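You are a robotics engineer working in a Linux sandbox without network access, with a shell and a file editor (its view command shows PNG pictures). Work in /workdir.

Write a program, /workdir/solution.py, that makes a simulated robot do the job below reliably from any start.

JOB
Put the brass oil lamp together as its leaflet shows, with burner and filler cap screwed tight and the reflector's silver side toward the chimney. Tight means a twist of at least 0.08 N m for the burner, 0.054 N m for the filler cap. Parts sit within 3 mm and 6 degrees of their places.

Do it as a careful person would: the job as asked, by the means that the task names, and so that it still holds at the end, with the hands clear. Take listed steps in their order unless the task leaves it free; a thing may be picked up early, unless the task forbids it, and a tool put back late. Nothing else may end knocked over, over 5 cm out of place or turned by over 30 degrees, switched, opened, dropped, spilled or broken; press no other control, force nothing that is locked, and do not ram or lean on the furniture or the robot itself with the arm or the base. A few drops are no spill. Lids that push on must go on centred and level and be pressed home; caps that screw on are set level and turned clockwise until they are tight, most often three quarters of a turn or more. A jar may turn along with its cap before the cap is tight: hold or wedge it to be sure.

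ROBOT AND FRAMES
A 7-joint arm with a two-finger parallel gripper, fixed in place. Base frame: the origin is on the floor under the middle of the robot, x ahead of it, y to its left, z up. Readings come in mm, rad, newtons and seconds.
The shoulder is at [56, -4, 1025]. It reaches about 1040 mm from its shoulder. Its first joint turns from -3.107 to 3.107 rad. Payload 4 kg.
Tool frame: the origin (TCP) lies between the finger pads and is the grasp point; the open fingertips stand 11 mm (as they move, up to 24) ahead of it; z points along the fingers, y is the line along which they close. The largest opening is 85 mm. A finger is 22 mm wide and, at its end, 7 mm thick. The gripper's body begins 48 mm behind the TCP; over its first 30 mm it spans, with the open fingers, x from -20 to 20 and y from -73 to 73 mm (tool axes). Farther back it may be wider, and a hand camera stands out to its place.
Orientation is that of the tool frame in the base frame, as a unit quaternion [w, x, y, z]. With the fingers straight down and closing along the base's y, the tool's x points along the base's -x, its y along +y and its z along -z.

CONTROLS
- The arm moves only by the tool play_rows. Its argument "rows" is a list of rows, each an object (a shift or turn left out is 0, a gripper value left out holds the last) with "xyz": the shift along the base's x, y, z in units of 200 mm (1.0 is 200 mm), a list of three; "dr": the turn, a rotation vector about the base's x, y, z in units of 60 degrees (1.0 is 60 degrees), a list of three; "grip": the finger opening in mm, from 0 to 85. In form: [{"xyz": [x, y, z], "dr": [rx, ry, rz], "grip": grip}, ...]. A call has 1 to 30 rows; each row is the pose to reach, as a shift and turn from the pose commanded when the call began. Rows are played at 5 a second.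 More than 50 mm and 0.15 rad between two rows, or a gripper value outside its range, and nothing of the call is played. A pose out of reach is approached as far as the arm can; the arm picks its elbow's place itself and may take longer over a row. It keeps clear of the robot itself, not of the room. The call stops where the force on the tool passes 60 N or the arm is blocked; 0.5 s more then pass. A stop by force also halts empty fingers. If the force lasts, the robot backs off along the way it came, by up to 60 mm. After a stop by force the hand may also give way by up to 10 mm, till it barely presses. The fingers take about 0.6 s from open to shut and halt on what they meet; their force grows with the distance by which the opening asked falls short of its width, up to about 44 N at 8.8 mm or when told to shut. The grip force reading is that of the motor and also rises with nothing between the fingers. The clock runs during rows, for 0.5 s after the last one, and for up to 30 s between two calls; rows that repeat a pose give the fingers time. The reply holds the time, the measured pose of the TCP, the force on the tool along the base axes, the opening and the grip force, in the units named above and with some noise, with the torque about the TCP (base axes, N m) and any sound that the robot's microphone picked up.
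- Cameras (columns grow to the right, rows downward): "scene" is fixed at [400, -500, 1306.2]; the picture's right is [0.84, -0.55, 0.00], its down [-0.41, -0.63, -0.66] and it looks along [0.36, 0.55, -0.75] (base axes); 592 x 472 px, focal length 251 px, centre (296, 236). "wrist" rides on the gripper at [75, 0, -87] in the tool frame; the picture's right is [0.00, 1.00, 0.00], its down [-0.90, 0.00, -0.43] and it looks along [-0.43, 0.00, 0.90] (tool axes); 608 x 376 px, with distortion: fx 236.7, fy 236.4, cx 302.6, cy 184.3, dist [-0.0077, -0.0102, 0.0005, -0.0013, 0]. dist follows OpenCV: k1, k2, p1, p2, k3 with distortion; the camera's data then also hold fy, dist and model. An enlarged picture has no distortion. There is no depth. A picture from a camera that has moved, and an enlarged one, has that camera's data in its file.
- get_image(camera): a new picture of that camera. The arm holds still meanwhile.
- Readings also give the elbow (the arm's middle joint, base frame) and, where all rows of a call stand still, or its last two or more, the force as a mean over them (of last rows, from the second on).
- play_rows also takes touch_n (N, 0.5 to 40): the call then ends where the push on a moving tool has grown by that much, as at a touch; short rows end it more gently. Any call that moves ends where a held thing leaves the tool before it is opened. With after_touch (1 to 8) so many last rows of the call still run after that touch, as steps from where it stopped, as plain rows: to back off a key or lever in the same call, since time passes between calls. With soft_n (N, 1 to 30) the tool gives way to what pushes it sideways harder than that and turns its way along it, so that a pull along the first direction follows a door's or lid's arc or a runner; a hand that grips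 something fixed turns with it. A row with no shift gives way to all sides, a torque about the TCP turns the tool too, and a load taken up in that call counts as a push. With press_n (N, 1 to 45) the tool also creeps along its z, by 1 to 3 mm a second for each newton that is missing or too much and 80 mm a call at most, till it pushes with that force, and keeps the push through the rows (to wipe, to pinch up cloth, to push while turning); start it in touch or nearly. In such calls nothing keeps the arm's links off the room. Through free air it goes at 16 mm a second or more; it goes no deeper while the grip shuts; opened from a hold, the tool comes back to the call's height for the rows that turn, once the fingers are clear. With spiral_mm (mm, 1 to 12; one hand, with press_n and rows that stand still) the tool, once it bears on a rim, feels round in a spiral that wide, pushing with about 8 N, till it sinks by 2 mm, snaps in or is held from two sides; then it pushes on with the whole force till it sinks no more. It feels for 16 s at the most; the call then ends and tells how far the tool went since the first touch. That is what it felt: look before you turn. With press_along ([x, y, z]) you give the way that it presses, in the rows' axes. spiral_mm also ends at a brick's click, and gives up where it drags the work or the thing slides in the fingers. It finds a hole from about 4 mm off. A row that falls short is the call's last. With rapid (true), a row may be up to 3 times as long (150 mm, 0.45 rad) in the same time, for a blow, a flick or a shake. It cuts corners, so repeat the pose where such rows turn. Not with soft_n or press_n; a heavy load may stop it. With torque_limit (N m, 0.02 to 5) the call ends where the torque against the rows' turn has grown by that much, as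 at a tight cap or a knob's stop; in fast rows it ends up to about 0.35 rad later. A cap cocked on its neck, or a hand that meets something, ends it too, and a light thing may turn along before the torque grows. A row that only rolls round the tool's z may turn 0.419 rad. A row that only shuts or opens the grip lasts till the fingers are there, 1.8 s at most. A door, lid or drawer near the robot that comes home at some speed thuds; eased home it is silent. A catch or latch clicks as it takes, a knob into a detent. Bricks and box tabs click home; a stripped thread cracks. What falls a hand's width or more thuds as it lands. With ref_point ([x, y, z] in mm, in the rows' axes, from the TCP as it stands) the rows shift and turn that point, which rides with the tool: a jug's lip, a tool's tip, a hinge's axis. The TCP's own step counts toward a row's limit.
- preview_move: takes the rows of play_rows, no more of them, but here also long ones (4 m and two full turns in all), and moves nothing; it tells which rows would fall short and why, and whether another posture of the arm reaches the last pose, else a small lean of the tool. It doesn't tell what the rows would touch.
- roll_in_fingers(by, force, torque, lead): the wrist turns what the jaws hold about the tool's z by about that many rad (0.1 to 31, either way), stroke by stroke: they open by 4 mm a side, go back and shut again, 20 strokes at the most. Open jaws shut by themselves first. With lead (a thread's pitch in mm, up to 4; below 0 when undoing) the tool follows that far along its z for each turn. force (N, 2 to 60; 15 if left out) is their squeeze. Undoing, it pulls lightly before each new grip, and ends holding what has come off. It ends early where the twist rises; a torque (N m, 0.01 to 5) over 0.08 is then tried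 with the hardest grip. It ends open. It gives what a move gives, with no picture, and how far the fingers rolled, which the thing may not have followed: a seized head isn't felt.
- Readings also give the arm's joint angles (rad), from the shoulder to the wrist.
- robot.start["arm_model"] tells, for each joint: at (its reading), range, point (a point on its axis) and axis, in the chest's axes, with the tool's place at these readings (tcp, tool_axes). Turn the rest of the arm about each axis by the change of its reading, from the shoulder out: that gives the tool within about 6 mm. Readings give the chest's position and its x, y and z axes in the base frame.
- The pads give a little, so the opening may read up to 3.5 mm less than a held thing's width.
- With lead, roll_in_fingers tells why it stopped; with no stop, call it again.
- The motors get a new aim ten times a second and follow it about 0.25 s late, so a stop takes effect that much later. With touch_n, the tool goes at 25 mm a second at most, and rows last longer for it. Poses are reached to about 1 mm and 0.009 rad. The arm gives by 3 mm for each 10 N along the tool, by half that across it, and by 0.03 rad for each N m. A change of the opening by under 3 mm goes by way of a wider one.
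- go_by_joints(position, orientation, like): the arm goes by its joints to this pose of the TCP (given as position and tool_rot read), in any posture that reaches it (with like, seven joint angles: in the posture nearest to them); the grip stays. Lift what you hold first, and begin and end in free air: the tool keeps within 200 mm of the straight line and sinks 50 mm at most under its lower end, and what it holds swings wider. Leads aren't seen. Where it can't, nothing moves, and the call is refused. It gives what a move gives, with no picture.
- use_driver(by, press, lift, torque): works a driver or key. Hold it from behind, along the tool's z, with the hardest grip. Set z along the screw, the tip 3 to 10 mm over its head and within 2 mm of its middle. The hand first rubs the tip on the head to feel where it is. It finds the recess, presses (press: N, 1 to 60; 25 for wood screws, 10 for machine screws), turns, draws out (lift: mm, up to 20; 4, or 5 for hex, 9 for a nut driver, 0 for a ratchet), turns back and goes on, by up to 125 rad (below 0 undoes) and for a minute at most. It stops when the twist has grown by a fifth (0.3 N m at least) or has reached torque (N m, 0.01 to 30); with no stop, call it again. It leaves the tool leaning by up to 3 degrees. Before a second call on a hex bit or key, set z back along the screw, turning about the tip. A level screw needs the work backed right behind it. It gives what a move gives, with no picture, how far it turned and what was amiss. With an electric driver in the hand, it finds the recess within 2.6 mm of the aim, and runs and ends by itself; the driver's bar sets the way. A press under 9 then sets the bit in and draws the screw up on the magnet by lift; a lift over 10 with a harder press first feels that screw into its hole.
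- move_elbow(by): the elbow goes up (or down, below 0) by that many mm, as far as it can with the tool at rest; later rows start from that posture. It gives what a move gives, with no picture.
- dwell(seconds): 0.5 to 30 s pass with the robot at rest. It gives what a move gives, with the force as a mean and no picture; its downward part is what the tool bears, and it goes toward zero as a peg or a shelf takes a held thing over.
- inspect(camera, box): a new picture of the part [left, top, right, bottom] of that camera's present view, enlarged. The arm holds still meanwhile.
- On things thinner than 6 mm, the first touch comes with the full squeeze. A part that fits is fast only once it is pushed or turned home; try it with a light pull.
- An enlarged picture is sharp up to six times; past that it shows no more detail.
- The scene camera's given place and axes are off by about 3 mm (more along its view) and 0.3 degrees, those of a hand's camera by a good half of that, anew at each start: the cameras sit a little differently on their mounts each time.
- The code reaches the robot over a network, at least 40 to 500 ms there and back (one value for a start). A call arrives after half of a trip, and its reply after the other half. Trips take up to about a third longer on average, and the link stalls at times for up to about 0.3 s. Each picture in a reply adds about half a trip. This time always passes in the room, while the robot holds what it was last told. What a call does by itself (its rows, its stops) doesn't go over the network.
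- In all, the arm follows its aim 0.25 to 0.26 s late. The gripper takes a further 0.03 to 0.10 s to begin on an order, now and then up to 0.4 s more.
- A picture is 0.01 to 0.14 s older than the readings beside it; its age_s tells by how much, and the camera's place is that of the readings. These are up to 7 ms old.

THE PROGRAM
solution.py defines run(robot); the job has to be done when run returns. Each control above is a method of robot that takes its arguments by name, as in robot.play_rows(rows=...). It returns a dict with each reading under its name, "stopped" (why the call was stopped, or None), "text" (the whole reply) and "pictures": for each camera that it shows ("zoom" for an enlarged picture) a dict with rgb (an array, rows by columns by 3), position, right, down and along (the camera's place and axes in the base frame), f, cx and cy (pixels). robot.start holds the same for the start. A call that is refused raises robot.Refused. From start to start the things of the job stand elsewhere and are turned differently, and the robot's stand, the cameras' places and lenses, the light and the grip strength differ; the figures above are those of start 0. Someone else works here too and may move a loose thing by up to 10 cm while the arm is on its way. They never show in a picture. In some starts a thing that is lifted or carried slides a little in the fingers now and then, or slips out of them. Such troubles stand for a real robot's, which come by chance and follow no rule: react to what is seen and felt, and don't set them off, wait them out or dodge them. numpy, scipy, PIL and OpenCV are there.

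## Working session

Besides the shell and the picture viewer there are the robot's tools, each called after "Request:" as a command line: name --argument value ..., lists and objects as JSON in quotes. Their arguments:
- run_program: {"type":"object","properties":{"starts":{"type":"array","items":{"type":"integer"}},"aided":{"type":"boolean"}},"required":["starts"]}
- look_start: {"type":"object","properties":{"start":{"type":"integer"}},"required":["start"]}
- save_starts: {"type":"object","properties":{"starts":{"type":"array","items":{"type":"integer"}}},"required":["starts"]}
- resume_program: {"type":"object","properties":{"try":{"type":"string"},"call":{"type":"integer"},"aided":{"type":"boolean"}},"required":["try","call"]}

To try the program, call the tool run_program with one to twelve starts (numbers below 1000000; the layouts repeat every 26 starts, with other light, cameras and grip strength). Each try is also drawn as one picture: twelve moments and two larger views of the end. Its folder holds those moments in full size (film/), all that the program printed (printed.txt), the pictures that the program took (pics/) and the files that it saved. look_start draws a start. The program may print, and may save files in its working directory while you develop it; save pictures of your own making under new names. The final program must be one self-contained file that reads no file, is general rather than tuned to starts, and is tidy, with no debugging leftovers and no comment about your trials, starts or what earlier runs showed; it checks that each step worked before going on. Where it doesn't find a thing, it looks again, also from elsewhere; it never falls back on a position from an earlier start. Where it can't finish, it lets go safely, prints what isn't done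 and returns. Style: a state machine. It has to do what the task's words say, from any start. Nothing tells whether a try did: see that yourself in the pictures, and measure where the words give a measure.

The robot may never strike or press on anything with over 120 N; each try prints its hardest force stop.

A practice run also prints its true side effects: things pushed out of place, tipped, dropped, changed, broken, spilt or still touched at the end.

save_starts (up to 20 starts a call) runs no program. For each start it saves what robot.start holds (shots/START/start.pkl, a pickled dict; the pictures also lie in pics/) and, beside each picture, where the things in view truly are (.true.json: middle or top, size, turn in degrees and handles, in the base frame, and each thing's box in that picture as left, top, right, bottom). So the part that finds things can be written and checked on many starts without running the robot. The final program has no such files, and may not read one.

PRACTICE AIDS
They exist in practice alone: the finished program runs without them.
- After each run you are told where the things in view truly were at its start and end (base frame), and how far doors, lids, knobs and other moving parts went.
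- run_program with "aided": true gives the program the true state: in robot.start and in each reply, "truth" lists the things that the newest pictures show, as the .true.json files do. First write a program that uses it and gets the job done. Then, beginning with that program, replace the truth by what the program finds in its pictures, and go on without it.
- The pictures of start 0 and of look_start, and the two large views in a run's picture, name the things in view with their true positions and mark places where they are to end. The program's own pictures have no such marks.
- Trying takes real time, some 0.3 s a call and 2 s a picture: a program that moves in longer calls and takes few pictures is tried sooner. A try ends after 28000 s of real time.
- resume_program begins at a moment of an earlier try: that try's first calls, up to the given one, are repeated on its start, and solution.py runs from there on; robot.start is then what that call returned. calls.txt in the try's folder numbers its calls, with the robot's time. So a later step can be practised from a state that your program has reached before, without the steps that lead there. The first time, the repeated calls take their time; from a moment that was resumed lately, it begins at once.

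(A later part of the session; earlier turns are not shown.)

```bash
cd /workdir && ls && ls src dev runs | head -100 && cat src/p1_geom.py
```

```text
dev
m.png
m2.png
mont.py
pics
runs
shots
show.sh
solution.py
src
start0
dev:
bundle.py
c1.py
c10.py
c11.py
c2.py
c3.py
c4.py
c5.py
c6.py
c7.py
c8.py
c9.py
d1.py
data.py
e1.py
e10.py
e2.py
e3.py
e4.py
e5.py
e6.py
e7.py
e8.py
e9.py
j1.py
kin.py
kin0.py
lib0.py
lib1.py
log.py
mounts.pkl
ortho.py
t1.py
vis.py
viz.py

runs:
003_start0
004_start0
005_start5
006_start0
007_start0
008_start0
009_start5
010_start5
011_start5
012_start5
013_start5
014_start5
015_start5
016_start1
017_start0
017_start11
017_start12
017_start14
017_start15
017_start16
017_start2
017_start3
017_start4
017_start6
017_start7
017_start8

src:
p1_geom.py
p2_plan.py
p3_arm.py
p4_sight.py
p5_find.py
"""Assembles the oil lamp: filler cap, burner, wick, flame dome, reflector, chimney.

Lengths are in mm, angles in rad, poses are 4 x 4 matrices in the base frame.
A part's own frame has its origin in the middle of its foot and z along its axis.
"""
import copy
import itertools
from collections import namedtuple

import cv2
import numpy as np
from scipy import ndimage
from scipy.spatial.transform import Rotation

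# ----------------------------------------------------------------------------- geometry

DEG = np.pi / 180
UP = np.array([0.0, 0.0, 1.0])


class Setback(Exception):
    """A step did not go as it should; the state machine decides what follows."""


def rot(x=0.0, y=0.0, z=0.0):
    return Rotation.from_rotvec([x, y, z]).as_matrix()


def turn_of(matrix):
    return Rotation.from_matrix(matrix).as_rotvec()


def pose(place=(0, 0, 0), turn=None):
    out = np.eye(4)
    out[:3, 3] = place
    if turn is not None:
        out[:3, :3] = turn
    return out


def inv(frame):
    return pose(-frame[:3, :3].T @ frame[:3, 3], frame[:3, :3].T)


def apply(frame, points):
    return np.asarray(points, float) @ frame[:3, :3].T + frame[:3, 3]


def shifted(frame, shift):
    return pose(frame[:3, 3] + shift, frame[:3, :3])


def wrap(angle):
    return (angle + np.pi) % (2 * np.pi) - np.pi


def yaw_of(frame):
    return np.arctan2(-frame[0, 1], frame[1, 1])


def tilt_of(frame):
    return np.arccos(np.clip(frame[2, 2], -1, 1))


def toward(angle):
    return np.array([np.cos(angle), np.sin(angle), 0.0])


def hand_pose(place, heading, lean=0.0):
    """Tool pose with the camera on the side `heading` and the fingers leaning that way."""
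    return pose(place, rot(z=heading) @ rot(y=-lean) @ np.diag([1.0, -1.0, -1.0]))


def heading_of(tool):
    return np.arctan2(tool[0, 1], -tool[1, 1])


def lean_of(tool):
    return np.arctan2(tool[:3, 2] @ toward(heading_of(tool)), -tool[2, 2])


def tips_ahead(opening):
    """How far the fingertips stand ahead of the TCP."""
    return float(np.interp(opening, [0, 12, 25, 40, 55, 70, 85], [24.1, 24.3, 23.8, 22.4, 19.9, 16.1, 11]))


# ----------------------------------------------------------------------------- the parts

FILLER = np.array([-40.0, -12.0, 0.0])
SOCKET = np.array([0.0, 47.0, 0.0])
STEM_BEHIND_DISC = 4.5
DISC_MIDDLE = np.array([0.0, -STEM_BEHIND_DISC, 75.0])
WICK_IN_BLOCK = np.array([0.0, 5.0, 4.0])
REFLECTOR_IN_BLOCK = np.array([0.0, 60.0, 5.0])

# Where each part's foot ends, in the frame of the lamp's base.
SEAT = {
    "cap": FILLER + [0, 0, 55.5],
    "burner": np.array([0.0, 0.0, 57.0]),
    "wick": np.array([0.0, 0.0, 68.0]),
    "dome": np.array([0.0, 0.0, 87.0]),
    "reflector": SOCKET + [0, 0, 57.0],
    "chimney": np.array([0.0, 0.0, 87.0]),
}
ORDER = list(SEAT)


def drum(radius, bottom, top, at=(0, 0, 0)):
    return pose(np.add(at, [0, 0, (bottom + top) / 2])), np.array([radius, (top - bottom) / 2])


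def brick(width, depth, bottom, top, at=(0, 0, 0)):
    return pose(np.add(at, [0, 0, (bottom + top) / 2])), np.array([width, depth, top - bottom]) / 2


# Solids for keeping clear: a pose and the half sizes of a cylinder (two) or a box (three).
SOLIDS = {
    "base": [drum(60, 0, 50), drum(42, 50, 55), drum(15.7, 50, 66), drum(7.5, 50, 64, FILLER),
             brick(21, 11.4, 50, 74, SOCKET)],
    "cap": [drum(12.4, 0, 15)],
    "burner": [drum(16, 0, 12), drum(20, 12, 24), drum(27, 24, 45)],
    "wick": [drum(5.5, 0, 47)],
    "dome": [drum(18.3, 0, 34)],
    "chimney": [drum(24, 0, 20), drum(29, 20, 70), drum(24, 70, 90), drum(18.3, 90, 165)],
    "reflector": [(pose(DISC_MIDDLE, rot(x=np.pi / 2)), np.array([42.0, 3.0])), brick(16, 3, 0, 75)],
    "block": [brick(80, 180, 0, 22)],
}
```

```bash
cd /workdir && cat src/p2_plan.py src/p3_arm.py
```

```text
# ----------------------------------------------------------------------------- keeping clear

def skin(frame, half, spacing):
    """Points on the surface of a solid."""
    def span(h):
        return np.linspace(-h, h, int(np.ceil(2 * h / spacing)) + 1)

    if len(half) == 3:
        grid = np.stack(np.meshgrid(*map(span, half)), -1).reshape(-1, 3)
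        return apply(frame, grid[(np.abs(grid) > half - 1e-6).any(1)])
    points = []
    for radius in np.arange(half[0], 0, -spacing):
        angles = np.linspace(0, 2 * np.pi, max(6, int(2 * np.pi * radius / spacing)), endpoint=False)
        for z in span(half[1]) if radius == half[0] else (-half[1], half[1]):
            points += [(radius * np.cos(a), radius * np.sin(a), z) for a in angles]
    return apply(frame, points)


def distance_to(frame, half, points):
    """Distance from points to a solid, below zero inside it."""
    local = (points - frame[:3, 3]) @ frame[:3, :3]
    if len(half) == 2:
        local = np.stack([np.hypot(local[..., 0], local[..., 1]), local[..., 2]], -1)
    beyond = np.abs(local) - half
    return np.sqrt((np.maximum(beyond, 0) ** 2).sum(-1)) + np.minimum(beyond.max(-1), 0)


def span_box(x0, x1, y0, y1, z0, z1):
    low, high = np.array([x0, y0, z0], float), np.array([x1, y1, z1], float)
    return pose((low + high) / 2), np.abs(high - low) / 2


def link_box(start, end, width, thickness):
    """A finger link between two (y, z) points of the tool frame."""
    step = np.subtract(end, start)
    middle = np.add(start, end) / 2
    turn = rot(x=np.arctan2(step[1], step[0]))
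    return pose([0, *middle], turn), np.array([width, np.hypot(*step) + thickness, thickness]) / 2


def finger_solids(opening):
    tip, inner = tips_ahead(opening), opening / 2
    knuckle = np.interp(opening, [0, 25, 55, 85], [57, 61, 64, 63]), -np.interp(opening, [0, 25, 55, 85], [63, 69, 78, 87])
    solids = []
    for side in (-1, 1):
        solids += [span_box(-11, 11, side * inner, side * (inner + 7), tip - 38, tip),
                   span_box(-8, 8, side * (inner + 7), side * (inner + 13), tip - 44, tip - 6),
                   link_box((side * (inner + 7), tip - 44), (side * (inner + 26), tip - 51), 30, 13),
                   link_box((side * (inner + 26), tip - 51), (side * knuckle[0], knuckle[1]), 28, 13),
                   link_box((side * (inner + 7), tip - 44), (side * 13, -78), 39, 13)]
    return solids


HAND_BODY = [span_box(-16, 16, -26, 26, -66, -48), span_box(-16, 16, -42, 42, -103, -66),
             drum(38, -150, -103), drum(47, -260, -150), span_box(-56, -33, -15, 15, -121, -82),
             span_box(60, 96, -15, 15, -118, -82), span_box(35, 70, -6, 6, -128, -104),
             span_box(35, 80, -48, 48, -172, -134)]
BODY_POINTS = np.vstack([skin(*solid, 16) for solid in HAND_BODY])
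PART_POINTS = {name: np.vstack([skin(*solid, 10) for solid in solids]) for name, solids in SOLIDS.items()}


def hand_points(*openings):
    return np.vstack([BODY_POINTS] + [skin(*solid, 12) for gap in openings for solid in finger_solids(gap)])


class Reach:
    """What the arm can reach with its elbow up."""

    def __init__(self, start):
        model = start["arm_model"]
        joints = np.array(model["point"]) + start["chest position"]
        self.shoulder = np.array([*joints[0, :2], joints[1, 2]])
        self.upper = np.linalg.norm(joints[3] - joints[1])
        self.fore = np.linalg.norm(joints[5] - joints[3])
        self.hand = np.linalg.norm(np.add(model["tcp"], start["chest position"]) - joints[5])

    def bearing(self, place):
        return np.arctan2(place[1] - self.shoulder[1], place[0] - self.shoulder[0])

    def joints(self, tool):
        wrist = tool[:3, 3] - self.hand * tool[:3, 2] - self.shoulder
        cosine = (wrist @ wrist - self.upper ** 2 - self.fore ** 2) / (2 * self.upper * self.fore)
        elbow = np.arccos(np.clip(cosine, -1, 1))
        swing = np.arctan2(wrist[1], wrist[0])
        lift = (np.arctan2(np.hypot(*wrist[:2]), wrist[2])
                - np.arctan2(self.fore * np.sin(elbow), self.upper + self.fore * np.cos(elbow)))
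        rest = (rot(z=swing) @ rot(y=lift + elbow)).T @ tool[:3, :3] @ np.diag([-1.0, -1.0, 1.0])
        return np.array([swing, lift, 0.0, elbow, -np.arctan2(rest[1, 2], rest[0, 2]),
                         np.arccos(np.clip(rest[2, 2], -1, 1)), -np.arctan2(rest[2, 1], -rest[2, 0])])

    def allows(self, tool, spare=0.0):
        q = self.joints(tool)
        return (0.3 + spare < q[3] < 2.4 and abs(q[4]) < 2.0 and 0.15 < q[5] < 1.95 and abs(q[6]) < 2.85)


class World:
    """The table and the things on it, as last seen."""

    def __init__(self):
        self.table = 740.0
        self.poses = {}
        self.fixtures = []
        self.clutter = None

    def solids(self, without=()):
        return self.fixtures + [(frame @ own, half) for name, frame in self.poses.items()
                                if name not in without for own, half in SOLIDS[name]]

    def clearance(self, tools, points, without=(), table=True):
        """Least distance from points that ride with the tool to anything else, 60 at most."""
        least, solids = 60.0, self.solids(without)
        for tool in tools:
            cloud = apply(tool, points)
            low, high = cloud.min(0), cloud.max(0)
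            if table:
                least = min(least, low[2] - self.table)
            if self.clutter is not None:
                least = min(least, self.clutter.distance(cloud, self.table))
            for frame, half in solids:
                centre, size = frame[:3, 3], np.linalg.norm(half)
                if np.linalg.norm(np.clip(centre, low, high) - centre) < size + least:
                    least = min(least, distance_to(frame, half, cloud).min())
            if least < 0:
                break
        return least

    def seat(self, name):
        return self.poses["base"] @ pose(SEAT[name])


# ----------------------------------------------------------------------------- the arm

CAMERA_IN_TOOL = np.array([75.0, 0.0, -87.0])


class Arm:
    """Moves the tool and keeps the newest readings."""

    def __init__(self, robot, world):
        self.robot, self.world = robot, world
        self.reach = Reach(robot.start)
        self.opening = 85.0
        self.held = None
        self.in_hand = None
        self.note(robot.start)

    def note(self, reply):
        self.reply = reply
        w, x, y, z = reply["tool_rot"]
        self.tool = pose(reply["position"], Rotation.from_quat([x, y, z, w]).as_matrix())
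        self.gap = reply["finger_gap"]
        return reply

    @property
    def place(self):
        return self.tool[:3, 3].copy()

    def play(self, steps, **options):
        """Plays (shift, turn) steps; returns why the call was stopped, if it was."""
        rows = [{"xyz": (np.asarray(shift) / 200).tolist(), "dr": (np.asarray(turn) / (60 * DEG)).tolist(),
                 "grip": float(self.opening)} for shift, turn in steps]
        reply = self.note(self.robot.play_rows(rows=rows, **options))
        if self.held and (self.gap < GRIP[self.held].width - 4.5 or "left the" in (reply["stopped"] or "")):
            name, self.held = self.held, None
            raise Setback(f"the {name} slipped out of the fingers")
        if "out of reach" in reply["text"]:
            return "out of reach"
        return reply["stopped"]

    def shift(self, shift, turn=(0, 0, 0), step=25.0, turn_step=0.1, rest=1, **options):
        """A straight move from the commanded pose."""
        shift, turn = np.array(shift, float), np.array(turn, float)
        count = int(max(1, np.ceil(np.linalg.norm(shift) / step), np.ceil(np.linalg.norm(turn) / turn_step)))
        for first in range(0, count, 28):
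            rows = min(28, count - first)
            steps = [(shift * k / count, turn * k / count) for k in range(1, rows + 1)]
            stop = self.play(steps + steps[-1:] * (rest if first + rows == count else 0), **options)
            if stop:
                return stop
        return None

    def follow(self, tools):
        """Passes through closely spaced poses in free air."""
        for first in range(0, len(tools), 22):
            steps = [(tool[:3, 3] - self.place, turn_of(tool[:3, :3] @ self.tool[:3, :3].T))
                     for tool in tools[first:first + 22]]
            stop = self.play(steps + steps[-1:])
            if stop:
                raise Setback(f"the way was not free ({stop[:60]})")

    def go_straight(self, goal, **options):
        return self.shift(goal[:3, 3] - self.place, turn_of(goal[:3, :3] @ self.tool[:3, :3].T), **options)

    def settle(self, goal, point=(0, 0, 0), within=0.45, tries=5):
        """Corrects small errors until a point of the tool is level with where the goal has it."""
        for _ in range(tries):
            error = apply(goal, point) - apply(self.tool, point)
            turn = turn_of(goal[:3, :3] @ self.tool[:3, :3].T)
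            if np.hypot(*error[:2]) < within and abs(error[2]) < 1.2 and np.linalg.norm(turn) < 0.012:
                return
            self.shift(error - np.cross(turn, self.tool[:3, :3] @ point), turn)

    def set_opening(self, opening):
        self.opening = opening
        self.play([((0, 0, 0), (0, 0, 0))] * 2)

    # Free moves are straight in place, lean and roll, the heading counted from the arm's bearing.

    def coordinates(self, tool, near=0.0):
        roll = heading_of(tool) - self.reach.bearing(tool[:3, 3])
        return np.array([*tool[:3, 3], near + wrap(roll - near), lean_of(tool)])

    def tool_at(self, coordinates):
        return hand_pose(coordinates[:3], coordinates[3] + self.reach.bearing(coordinates), coordinates[4])

    def leg(self, start, end, step=30.0, eased=True):
        change = end - start
        count = int(np.ceil(max(np.linalg.norm(change[:3]) / step,
                                (abs(change[3]) + abs(change[4]) + np.linalg.norm(change[:2]) / 500) / 0.13, 1)))
        marks = np.arange(1, count + 1, dtype=float)
        if eased and count > 1:
            marks = np.r_[0.25, np.linspace(0.8, count - 0.8, count), count - 0.25, count]
        return [self.tool_at(start + change * mark / count) for mark in marks]

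    def points(self):
        cloud = hand_points(self.gap if self.held else self.opening)
        return np.vstack([cloud, apply(self.in_hand, PART_POINTS[self.held])]) if self.held else cloud

    def drawn_in(self, coordinates):
        """The same pose, moved toward the shoulder as far as is needed to reach it."""
        for pull in range(0, 200, 10):
            nearer = coordinates - np.r_[pull * toward(self.reach.bearing(coordinates)), 0, 0]
            if self.reach.allows(self.tool_at(nearer), 0.03 if pull else 0):
                return nearer
        return coordinates

    def routes(self, start, end):
        """Ways that rise, cross and sink, the low and short ones first."""
        across = np.cross(UP, end[:3] - start[:3])
        across = np.r_[across / max(np.linalg.norm(across), 1e-6), 0, 0]
        options = itertools.product((0, 15, 35, 60, 90, 125, 165, 210, 260), (0, -60, 60, -120, 120))
        for rise, aside in sorted(options, key=lambda option: option[0] + 0.4 * abs(option[1])):
            height = max(start[2], end[2]) + rise
            first, last = (np.r_[c[:2], height, c[3:]] for c in (start, end))
            vias = [first, (first + last) / 2 + aside * across, last] if aside else [first, last]
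            yield [start] + [self.drawn_in(via) for via in vias] + [end]

    def travel(self, goal, margin=22.0):
        """Goes to a pose round or over the things on the table."""
        start = self.coordinates(self.tool, near=self.reply["joint angles"][6])
        end = self.coordinates(goal)
        cloud, without = self.points(), (self.held,)

        def room(tools):
            return self.world.clearance(tools, cloud, without)

        at_start, at_end = room([self.tool]), room([goal])
        for wanted in (margin, margin / 3):
            for route in self.routes(start, end):
                needs = [min(wanted, at_start - 1.5)] + [wanted] * (len(route) - 3) + [min(wanted, at_end - 1.5)]
                legs = [(a, b, need) for a, b, need in zip(route, route[1:], needs) if np.abs(b - a) @ [1, 1, 1, 99, 99] > 1]
                if all(room(self.leg(a, b, 14, False)) >= need for a, b, need in legs) and all(
                        self.reach.allows(tool, -0.1) or abs(a[3]) > 2.6
                        for a, b, _ in legs for tool in self.leg(a, b, 40, False)):
                    for a, b, _ in legs:
                        self.follow(self.leg(a, b, 24 if self.held else 36))
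                    return
        raise Setback("there is no clear way")
```

```bash
cd /workdir && cat src/p4_sight.py src/p5_find.py
```

```text
# ----------------------------------------------------------------------------- shapes as a camera sees them

def unit(vectors):
    return vectors / np.maximum(np.linalg.norm(vectors, axis=-1, keepdims=True), 1e-9)


def marks(length, spacing):
    """Evenly spread fractions of a line."""
    count = max(1, int(round(length / spacing)))
    return (np.arange(count) + 0.5) / count


class Lathe:
    """A turned shape: its outer (radius, height) from the foot up, and the circles that show as rims."""

    def __init__(self, profile, rims=(), frame=np.eye(4), clear=False):
        self.profile, self.rims, self.frame, self.clear = np.array(profile, float), list(rims), frame, clear

    def edges(self, eye, spacing):
        """Points on the rims and on the outline seen from `eye`, with the edge's direction there."""
        steps = np.diff(np.vstack([[0, self.profile[0, 1]], self.profile, [0, self.profile[-1, 1]]]), axis=0)
        facing = unit(np.c_[steps[:, 1], -steps[:, 0]])
        away, bearing = np.hypot(*eye[:2]), np.arctan2(eye[1], eye[0])
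        points, tangents = [], []
        corners = [tuple(corner) for corner in self.profile]
        for k, (radius, z) in enumerate(corners + [rim for rim in self.rims if rim not in corners]):
            angles = 2 * np.pi * marks(2 * np.pi * radius, spacing)
            if (radius, z) not in self.rims:
                below, above = facing[k:k + 2] @ [away * np.cos(angles - bearing) - radius, 0 * angles + eye[2] - z]
                angles = angles[below * above < 0]
            points.append(np.c_[radius * np.cos(angles), radius * np.sin(angles), 0 * angles + z])
            tangents.append(np.c_[-np.sin(angles), np.cos(angles), 0 * angles])
        for (radius, z), step, (outward, upward) in zip(self.profile, steps[1:-1], facing[1:-1]):
            cosine = (radius * outward - upward * (eye[2] - z)) / max(outward * away, 1e-9)
            for angle in bearing + np.arccos(cosine) * np.array([-1, 1]) if abs(cosine) < 1 else ():
                line = step[0] * toward(angle) + step[1] * UP
                along = marks(np.linalg.norm(np.cross(line, unit(eye - z * UP))), spacing)[:, None]
                points.append(radius * toward(angle) + z * UP + along * line)
                tangents.append(line + 0 * along)
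        return np.vstack(points), np.vstack(tangents)

    def contains(self, points):
        radius = np.interp(points[..., 2], self.profile[:, 1], self.profile[:, 0], left=0, right=0)
        inside = (np.hypot(points[..., 0], points[..., 1]) < radius - 0.3) & (points[..., 2] < self.profile[-1, 1] - 0.2)
        return inside & (not self.clear)


class Slab:
    """A box, or with no height a rectangle drawn on a face."""

    def __init__(self, frame, half):
        self.frame, self.half = frame, half

    def edges(self, eye, spacing):
        points, tangents = [], []
        for axis in np.flatnonzero(self.half):
            line = np.eye(3)[axis]
            along = (2 * marks(2 * self.half[axis], spacing)[:, None] - 1) * (self.half[axis] - 0.4)
            for signs in {tuple(np.insert(pair, axis, 0) * (self.half > 0)) for pair in itertools.product((-1, 1), (-1, 1))}:
                if not self.half[2] or (signs * eye > self.half).any():
                    points.append(signs * self.half + along * line)
                    tangents.append(line + 0 * along)
        return np.vstack(points), np.vstack(tangents)

    def contains(self, points):
        return (np.abs(points) < self.half - 0.3).all(-1)


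def ring(radius, height, at=(0, 0, 0)):
    return Lathe([(radius, height)], [(radius, height)], pose(at))


SHAPES = {
    "base": [Lathe([(57, 0), (57, 5.4), (51.6, 11), (59.7, 17.3), (59.7, 44.1), (59.15, 46), (54, 50), (45, 53.5),
                    (30, 56), (16.1, 57.5), (16.1, 65.5)], [(12.25, 65.5)]),
             ring(6.1, 64.4, FILLER), Slab(*brick(21.4, 11.8, 54, 74, SOCKET)), Slab(*brick(13.2, 3.8, 74, 74, SOCKET))],
    "cap": [Lathe([(12.25, 0), (12.25, 12.4), (10.9, 15.1)], [(10.9, 15.1)])],
    "burner": [Lathe([(12, 0), (12, 9), (16, 9.01), (16, 12), (20, 17), (20, 22), (27, 26.7), (27, 44)],
                     [(27, 44), (25.5, 44), (9.05, 45), (6.85, 45)])],
    "wick": [Lathe([(5.6, 0), (5.6, 30), (5.3, 30.01), (5.3, 45.7), (4.8, 47)], [(5.6, 30), (4.8, 47)])],
    "dome": [Lathe([(18.55, 0), (18.55, 21.1), (16.95, 27), (13.25, 32), (9.4, 34)], [(7.75, 33.3), (9.4, 34)])],
    "chimney": [Lathe([(22.7, 0), (22.7, 16), (26.4, 28), (28.2, 40), (28, 52), (25.3, 66), (21.8, 82), (18.9, 98),
                       (18.15, 125), (17.95, 165.4)], [(22.7, 0), (17.95, 165.4)], clear=True)],
    "reflector": [Lathe([(6, 1.4), (20, 2.4), (32, 4.8), (42, 6.6), (42, 7.75)], [(42, 6.6), (42, 7.75)],
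                        pose([0, 0, 75.4], rot(x=np.pi / 2))),
                  Slab(*brick(16.7, 2.65, 17, 76.3)), Slab(*brick(12, 2.65, 0, 17))],
    "block": [Slab(*brick(80, 180, 0, 22)), ring(12.7, 22, (0, -60.3, 0))],
}


def outline(shapes, frame, eye, spacing):
    """The visible edge points of a thing, each with the direction across both the edge and the line of sight."""
    points, tangents = [], []
    for shape in shapes:
        own = frame @ shape.frame
        found, along = shape.edges(apply(inv(own), eye), spacing)
        points.append(apply(own, found))
        tangents.append(along @ own[:3, :3].T)
    points, tangents = np.vstack(points), np.vstack(tangents)
    sight = unit(eye - points)
    rays = points[:, None] + sight[:, None] * np.geomspace(1, 120, 40)[:, None]
    hidden = np.any([shape.contains(apply(inv(frame @ shape.frame), rays)).any(1) for shape in shapes], 0)
    return points[~hidden], unit(np.cross(tangents, sight))[~hidden]


def screened(points, eye, solids):
    """Which points lie behind one of the solids."""
    hidden, sight = np.zeros(len(points), bool), unit(eye - points)
    for frame, half in solids:
        size = np.linalg.norm(half)
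        nearest = ((frame[:3, 3] - points) * sight).sum(1)
        near = np.flatnonzero(~hidden & (np.linalg.norm(points + nearest[:, None] * sight - frame[:3, 3], axis=1) < size))
        if len(near):
            lengths = np.maximum(nearest[near, None] + np.linspace(-size, size, 30), 2)
            hidden[near] = (distance_to(frame, half, points[near, None] + lengths[..., None] * sight[near, None]) < 0).any(1)
    return hidden


# ----------------------------------------------------------------------------- pictures

class Picture:
    """An undistorted picture from the hand's camera, with the solids that were in the way."""

    def __init__(self, data, tool, mount, screens=()):
        self.tool, self.mount, self.screens = tool, mount, list(screens)
        self.f, self.centre = float(data["f"]), np.array([data["cx"], data["cy"]], float)
        self.rgb = np.asarray(data["rgb"], np.float32)
        self.size = np.array(self.rgb.shape[1::-1])
        self.tone = cv2.GaussianBlur(np.log(self.rgb + 20), (0, 0), 0.8)
        self.fields = {}

    @property
    def camera(self):
        return self.tool @ self.mount

    @property
    def eye(self):
        return self.camera[:3, 3]

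    def past(self, solids):
        """The same picture, with more solids in the way."""
        other = copy.copy(self)
        other.screens = self.screens + list(solids)
        return other

    def project(self, points):
        """Pixels (whole numbers at their middles) and depths."""
        local = apply(inv(self.camera), points)
        depth = np.maximum(local[..., 2], 1e-3)
        return self.f * local[..., :2] / depth[..., None] + self.centre - 0.5, depth

    def shows(self, pixels, border=2):
        return ((pixels > border) & (pixels < self.size - 1 - border)).all(-1)

    def colours(self, points):
        pixels, _ = self.project(points)
        seen = self.shows(pixels)
        columns, rows = np.round(pixels[seen]).astype(int).T
        return self.rgb[rows, columns], seen

    def edges_of(self, shapes, frame, spacing):
        points, normals = outline(shapes, frame, self.eye, spacing)
        free = ~screened(points, self.eye, self.screens)
        return points[free], normals[free]

    def field(self, blur):
        """Edge directions as doubled angles: length 1 on a clean edge, near 0 on grain or plain ground."""
        octave = int(np.clip(np.round(2 * np.log2(blur)), 0, 8))
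        if octave not in self.fields:
            blur = 2 ** (octave / 2)
            tone = cv2.GaussianBlur(self.tone, (0, 0), 0.6 * blur)
            slope = (cv2.Sobel(tone, -1, 1, 0) + 1j * cv2.Sobel(tone, -1, 0, 1)) * blur / 8
            doubled = (slope ** 2).sum(-1) / ((np.abs(slope) ** 2).sum(-1) + FAINT_EDGE ** 2)
            self.fields[octave] = doubled.astype(np.complex64)
        return self.fields[octave]

    def edge_offsets(self, pixels, across, reach):
        """Distance in pixels to the best edge across each point, and that edge's strength."""
        steps = np.arange(-np.ceil(reach) - 1, np.ceil(reach) + 1.1, 0.5)
        along = across[:, ::-1] * [1, -1]
        strip = 0
        for aside in (-2, 0, 2):
            grid = ((pixels + aside * along)[:, None] + steps[:, None] * across[:, None]).astype(np.float32)
            strip = strip + cv2.remap(self.tone, grid[..., 0], grid[..., 1], cv2.INTER_CUBIC, borderMode=cv2.BORDER_REPLICATE) / 3
        slope, steps = np.linalg.norm(strip[:, 2:] - strip[:, :-2], axis=-1), steps[1:-1]
        before, middle, after = slope[:, :-2], slope[:, 1:-1], slope[:, 2:]
        merit = np.where((middle >= before) & (middle > after), middle, 0) * np.exp(-(steps[1:-1] / reach) ** 2)
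        best = np.arange(len(pixels)), merit.argmax(1)
        bend = np.minimum(before[best] - 2 * middle[best] + after[best], -1e-9)
        offsets = steps[1:-1][best[1]] + np.clip(0.25 * (before[best] - after[best]) / bend, -0.5, 0.5)
        return offsets, np.where(merit[best] > 0, middle[best], 0)


FAINT_EDGE = 0.008


def agreement(shapes, frame, shifts, pictures, tolerance, spacing):
    """How well the pictures show a thing's edges (0 to 1) at each shift of its pose."""
    total, count, most = np.zeros(len(shifts)), np.zeros(len(shifts)), 1
    for picture in pictures:
        middle, depth = picture.project(frame[:3, 3])
        if not picture.shows(middle, -picture.f * 150 / depth) or depth < 30:
            continue
        points, normals = picture.edges_of(shapes, frame, spacing)
        turn = picture.camera[:3, :3].astype(np.float32)
        local, moves = (points - picture.eye).astype(np.float32) @ turn, shifts.astype(np.float32) @ turn
        scale = picture.f / np.maximum(local[:, 2] + moves[:, 2:], 1)
        columns, rows = ((local[:, k] + moves[:, k:k + 1]) * scale + np.float32(picture.centre[k]) for k in (0, 1))
        seen = (columns > 2) & (columns < picture.size[0] - 2) & (rows > 2) & (rows < picture.size[1] - 2)
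        index = np.where(seen, rows.astype(np.int32) * picture.size[0] + columns.astype(np.int32), 0)
        across = normals @ turn
        wanted = np.exp(-2j * np.arctan2(across[:, 1], across[:, 0])).astype(np.complex64)
        total += ((picture.field(tolerance * picture.f / depth).take(index) * seen) @ wanted).real
        count += seen.sum(1)
        most = max(most, len(points))
    return total / (np.maximum(count, 0.7 * most) + 0.15 * most)


def residuals(shapes, frame, picture, reach, spacing):
    """Edge points with their normals, pixels per mm, offsets (pixels) and weights."""
    points, normals = picture.edges_of(shapes, frame, spacing)
    pixels, depth = picture.project(points)
    seen = picture.shows(pixels, 4)
    if seen.sum() < 5:
        return None
    points, normals, pixels, depth = points[seen], normals[seen], pixels[seen], depth[seen]
    across = (normals @ picture.camera[:3, :3])[:, :2]
    gain = picture.f / depth / np.linalg.norm(across, axis=1)
    window = max(2.0, reach * np.median(gain))
    offsets, strength = picture.edge_offsets(pixels, unit(across), window)
    weights = strength ** 2 / (strength ** 2 + (2 * FAINT_EDGE) ** 2) / (1 + (offsets / (0.3 * window)) ** 2) ** 2
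    return points, normals, gain, offsets, weights


def moved(frame, twist, axes):
    """A pose after a small shift and a turn about its origin, both given in `axes`."""
    return pose(frame[:3, 3] + axes @ twist[:3], rot(*axes @ twist[3:]) @ frame[:3, :3])


def fit(shapes, frame, pictures, slack, axes=np.eye(3), spacing=1.5, reach=2.5, mount_slack=(0,) * 6):
    """Draws a pose onto the edges in the pictures, as far as the slack of each shift and turn allows.

    With some mount_slack, the place of the camera on its mount is corrected along with it.
    """
    slack, gone = np.r_[slack, mount_slack], np.zeros(12)
    for window in reach * np.array([1, 1, 0.7, 0.5, 0.35, 0.25, 0.25]):
        matrix, vector = np.eye(12), -gone
        for picture in pictures:
            found = residuals(shapes, frame, picture, window, spacing)
            if found:
                points, normals, gain, offsets, weights = found
                turn = picture.camera[:3, :3]
                rows = np.c_[normals @ axes, np.cross(points - frame[:3, 3], normals) @ axes,
                             -normals @ turn, -np.cross(points - picture.eye, normals) @ turn] * gain[:, None] * slack
                matrix += rows.T @ (rows * weights[:, None])
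                vector += rows.T @ (weights * offsets)
        step = np.linalg.solve(matrix, vector)
        gone += step
        frame = moved(frame, (step * slack)[:6], axes)
        if any(mount_slack):
            pictures[0].mount[:] = pictures[0].mount @ moved(np.eye(4), (step * slack)[6:], np.eye(3))
    return frame


# ----------------------------------------------------------------------------- finding things

ROUND = ("cap", "burner", "wick", "dome", "chimney")
SPACING = {"base": 4.0, "block": 6.0, "cap": 1.5, "burner": 2.5, "wick": 1.2, "dome": 1.8, "reflector": 3.0, "chimney": 4.0}


def grid(reach, step, axes=((1, 0, 0), (0, 1, 0))):
    line = np.arange(-round(reach / step), round(reach / step) + 1) * step
    return np.array(list(itertools.product(line, repeat=len(axes)))) @ np.array(axes, float)


def turned(frame, turn, about=(0, 0, 0)):
    """A pose turned by a rotation vector about one of its own points."""
    pivot = apply(frame, about)
    return pose(pivot, rot(*turn)) @ shifted(frame, -pivot)


def middle_of(name):
    return (PART_POINTS[name].min(0) + PART_POINTS[name].max(0)) / 2


def best_match(shapes, frames, shifts, pictures, tolerance, spacing):
    scores = np.array([agreement(shapes, frame, shifts, pictures, tolerance, spacing) for frame in frames])
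    which, shift = np.unravel_index(scores.argmax(), scores.shape)
    return shifted(frames[which], shifts[shift])


def is_brass(tint):
    return tint[..., 1] - tint[..., 2] > 0.55


def is_dark_wood(tint):
    return (tint[..., 0] - tint[..., 1] > 0.12) & (tint[..., 1] < -0.25) & ~is_brass(tint)


def is_grey(tint):
    return np.ptp(tint, axis=-1) < 0.3


def is_green(tint):
    return tint[..., 1] - tint[..., 0] > 0.12


COLOUR = {"base": is_brass, "cap": is_brass, "burner": is_brass, "block": is_dark_wood, "dome": is_grey, "chimney": is_grey}


def tint_of(rgb, ground):
    """Colours as logarithms, relative to the table's."""
    return np.log((rgb + 4) / (ground + 4))


def share(test, points, pictures, ground):
    """The share of the points in view whose colour passes a test."""
    passed = np.concatenate([test(tint_of(picture.colours(points[~screened(points, picture.eye, picture.screens)])[0], ground))
                             for picture in pictures])
    return passed.mean() if len(passed) else 0.0


def likeness(name, shapes, frame, pictures, ground):
    """How well edges and colour bear out a pose, from 0 to 1."""
    score = agreement(shapes, frame, np.zeros((1, 3)), pictures, 0.6, SPACING[name] / 2)[0]
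    if name in COLOUR:
        inner = middle_of(name) + 0.7 * (PART_POINTS[name] - middle_of(name))
        score *= min(1.0, share(COLOUR[name], apply(frame, inner), pictures, ground) / 0.6)
    return score


def refine(name, shapes, frame, pictures, reach, swing=8 * DEG):
    """The pose of a resting thing, from a guess that is up to `reach` and `swing` off."""
    symmetric = name in ROUND and abs(frame[2, 2]) > 0.98
    yaws = [0] if symmetric else np.linspace(-swing, swing, 2 * int(np.ceil(swing / (3 * DEG))) + 1)
    step = max(1.0, reach / 12)
    frames = [turned(frame, yaw * UP, middle_of(name)) for yaw in yaws]
    frame = best_match(shapes, frames, grid(reach, step), pictures, step, SPACING[name])
    rock = 0.02 if name in ("wick", "reflector") or 0.98 > abs(frame[2, 2]) else 0
    slack = [2, 2, 10 * rock, rock, rock, 0 if symmetric else 0.05]
    return fit(shapes, frame, pictures, slack, spacing=SPACING[name] / 2, reach=1.5 * step)


def hunt(name, shapes, rests, low, high, pictures, step, keep=5):
    """The likeliest poses of a thing within a rectangle of the table, one of `rests` moved there."""
    cell = step * 2 * round((150 if name == "block" else 50) / step)
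    shifts = grid(cell / 2, step)
    found = []
    for centre in itertools.product(*(np.arange(a + cell / 2, b + cell / 2, cell) for a, b in zip(low, high))):
        for rest in rests:
            frame = shifted(rest, [*(centre - apply(rest, middle_of(name))[:2]), 0])
            scores = agreement(shapes, frame, shifts, pictures, 0.6 * step, SPACING[name] * 1.3)
            side = int(np.sqrt(len(shifts)))
            peaks = np.flatnonzero(ndimage.maximum_filter(scores.reshape(side, side), 7).ravel() == scores)
            found += [(scores[k], shifted(frame, shifts[k])) for k in peaks[np.argsort(-scores[peaks])[:3]]]
    return [frame for _, frame in sorted(found, key=lambda pair: -pair[0])]
```

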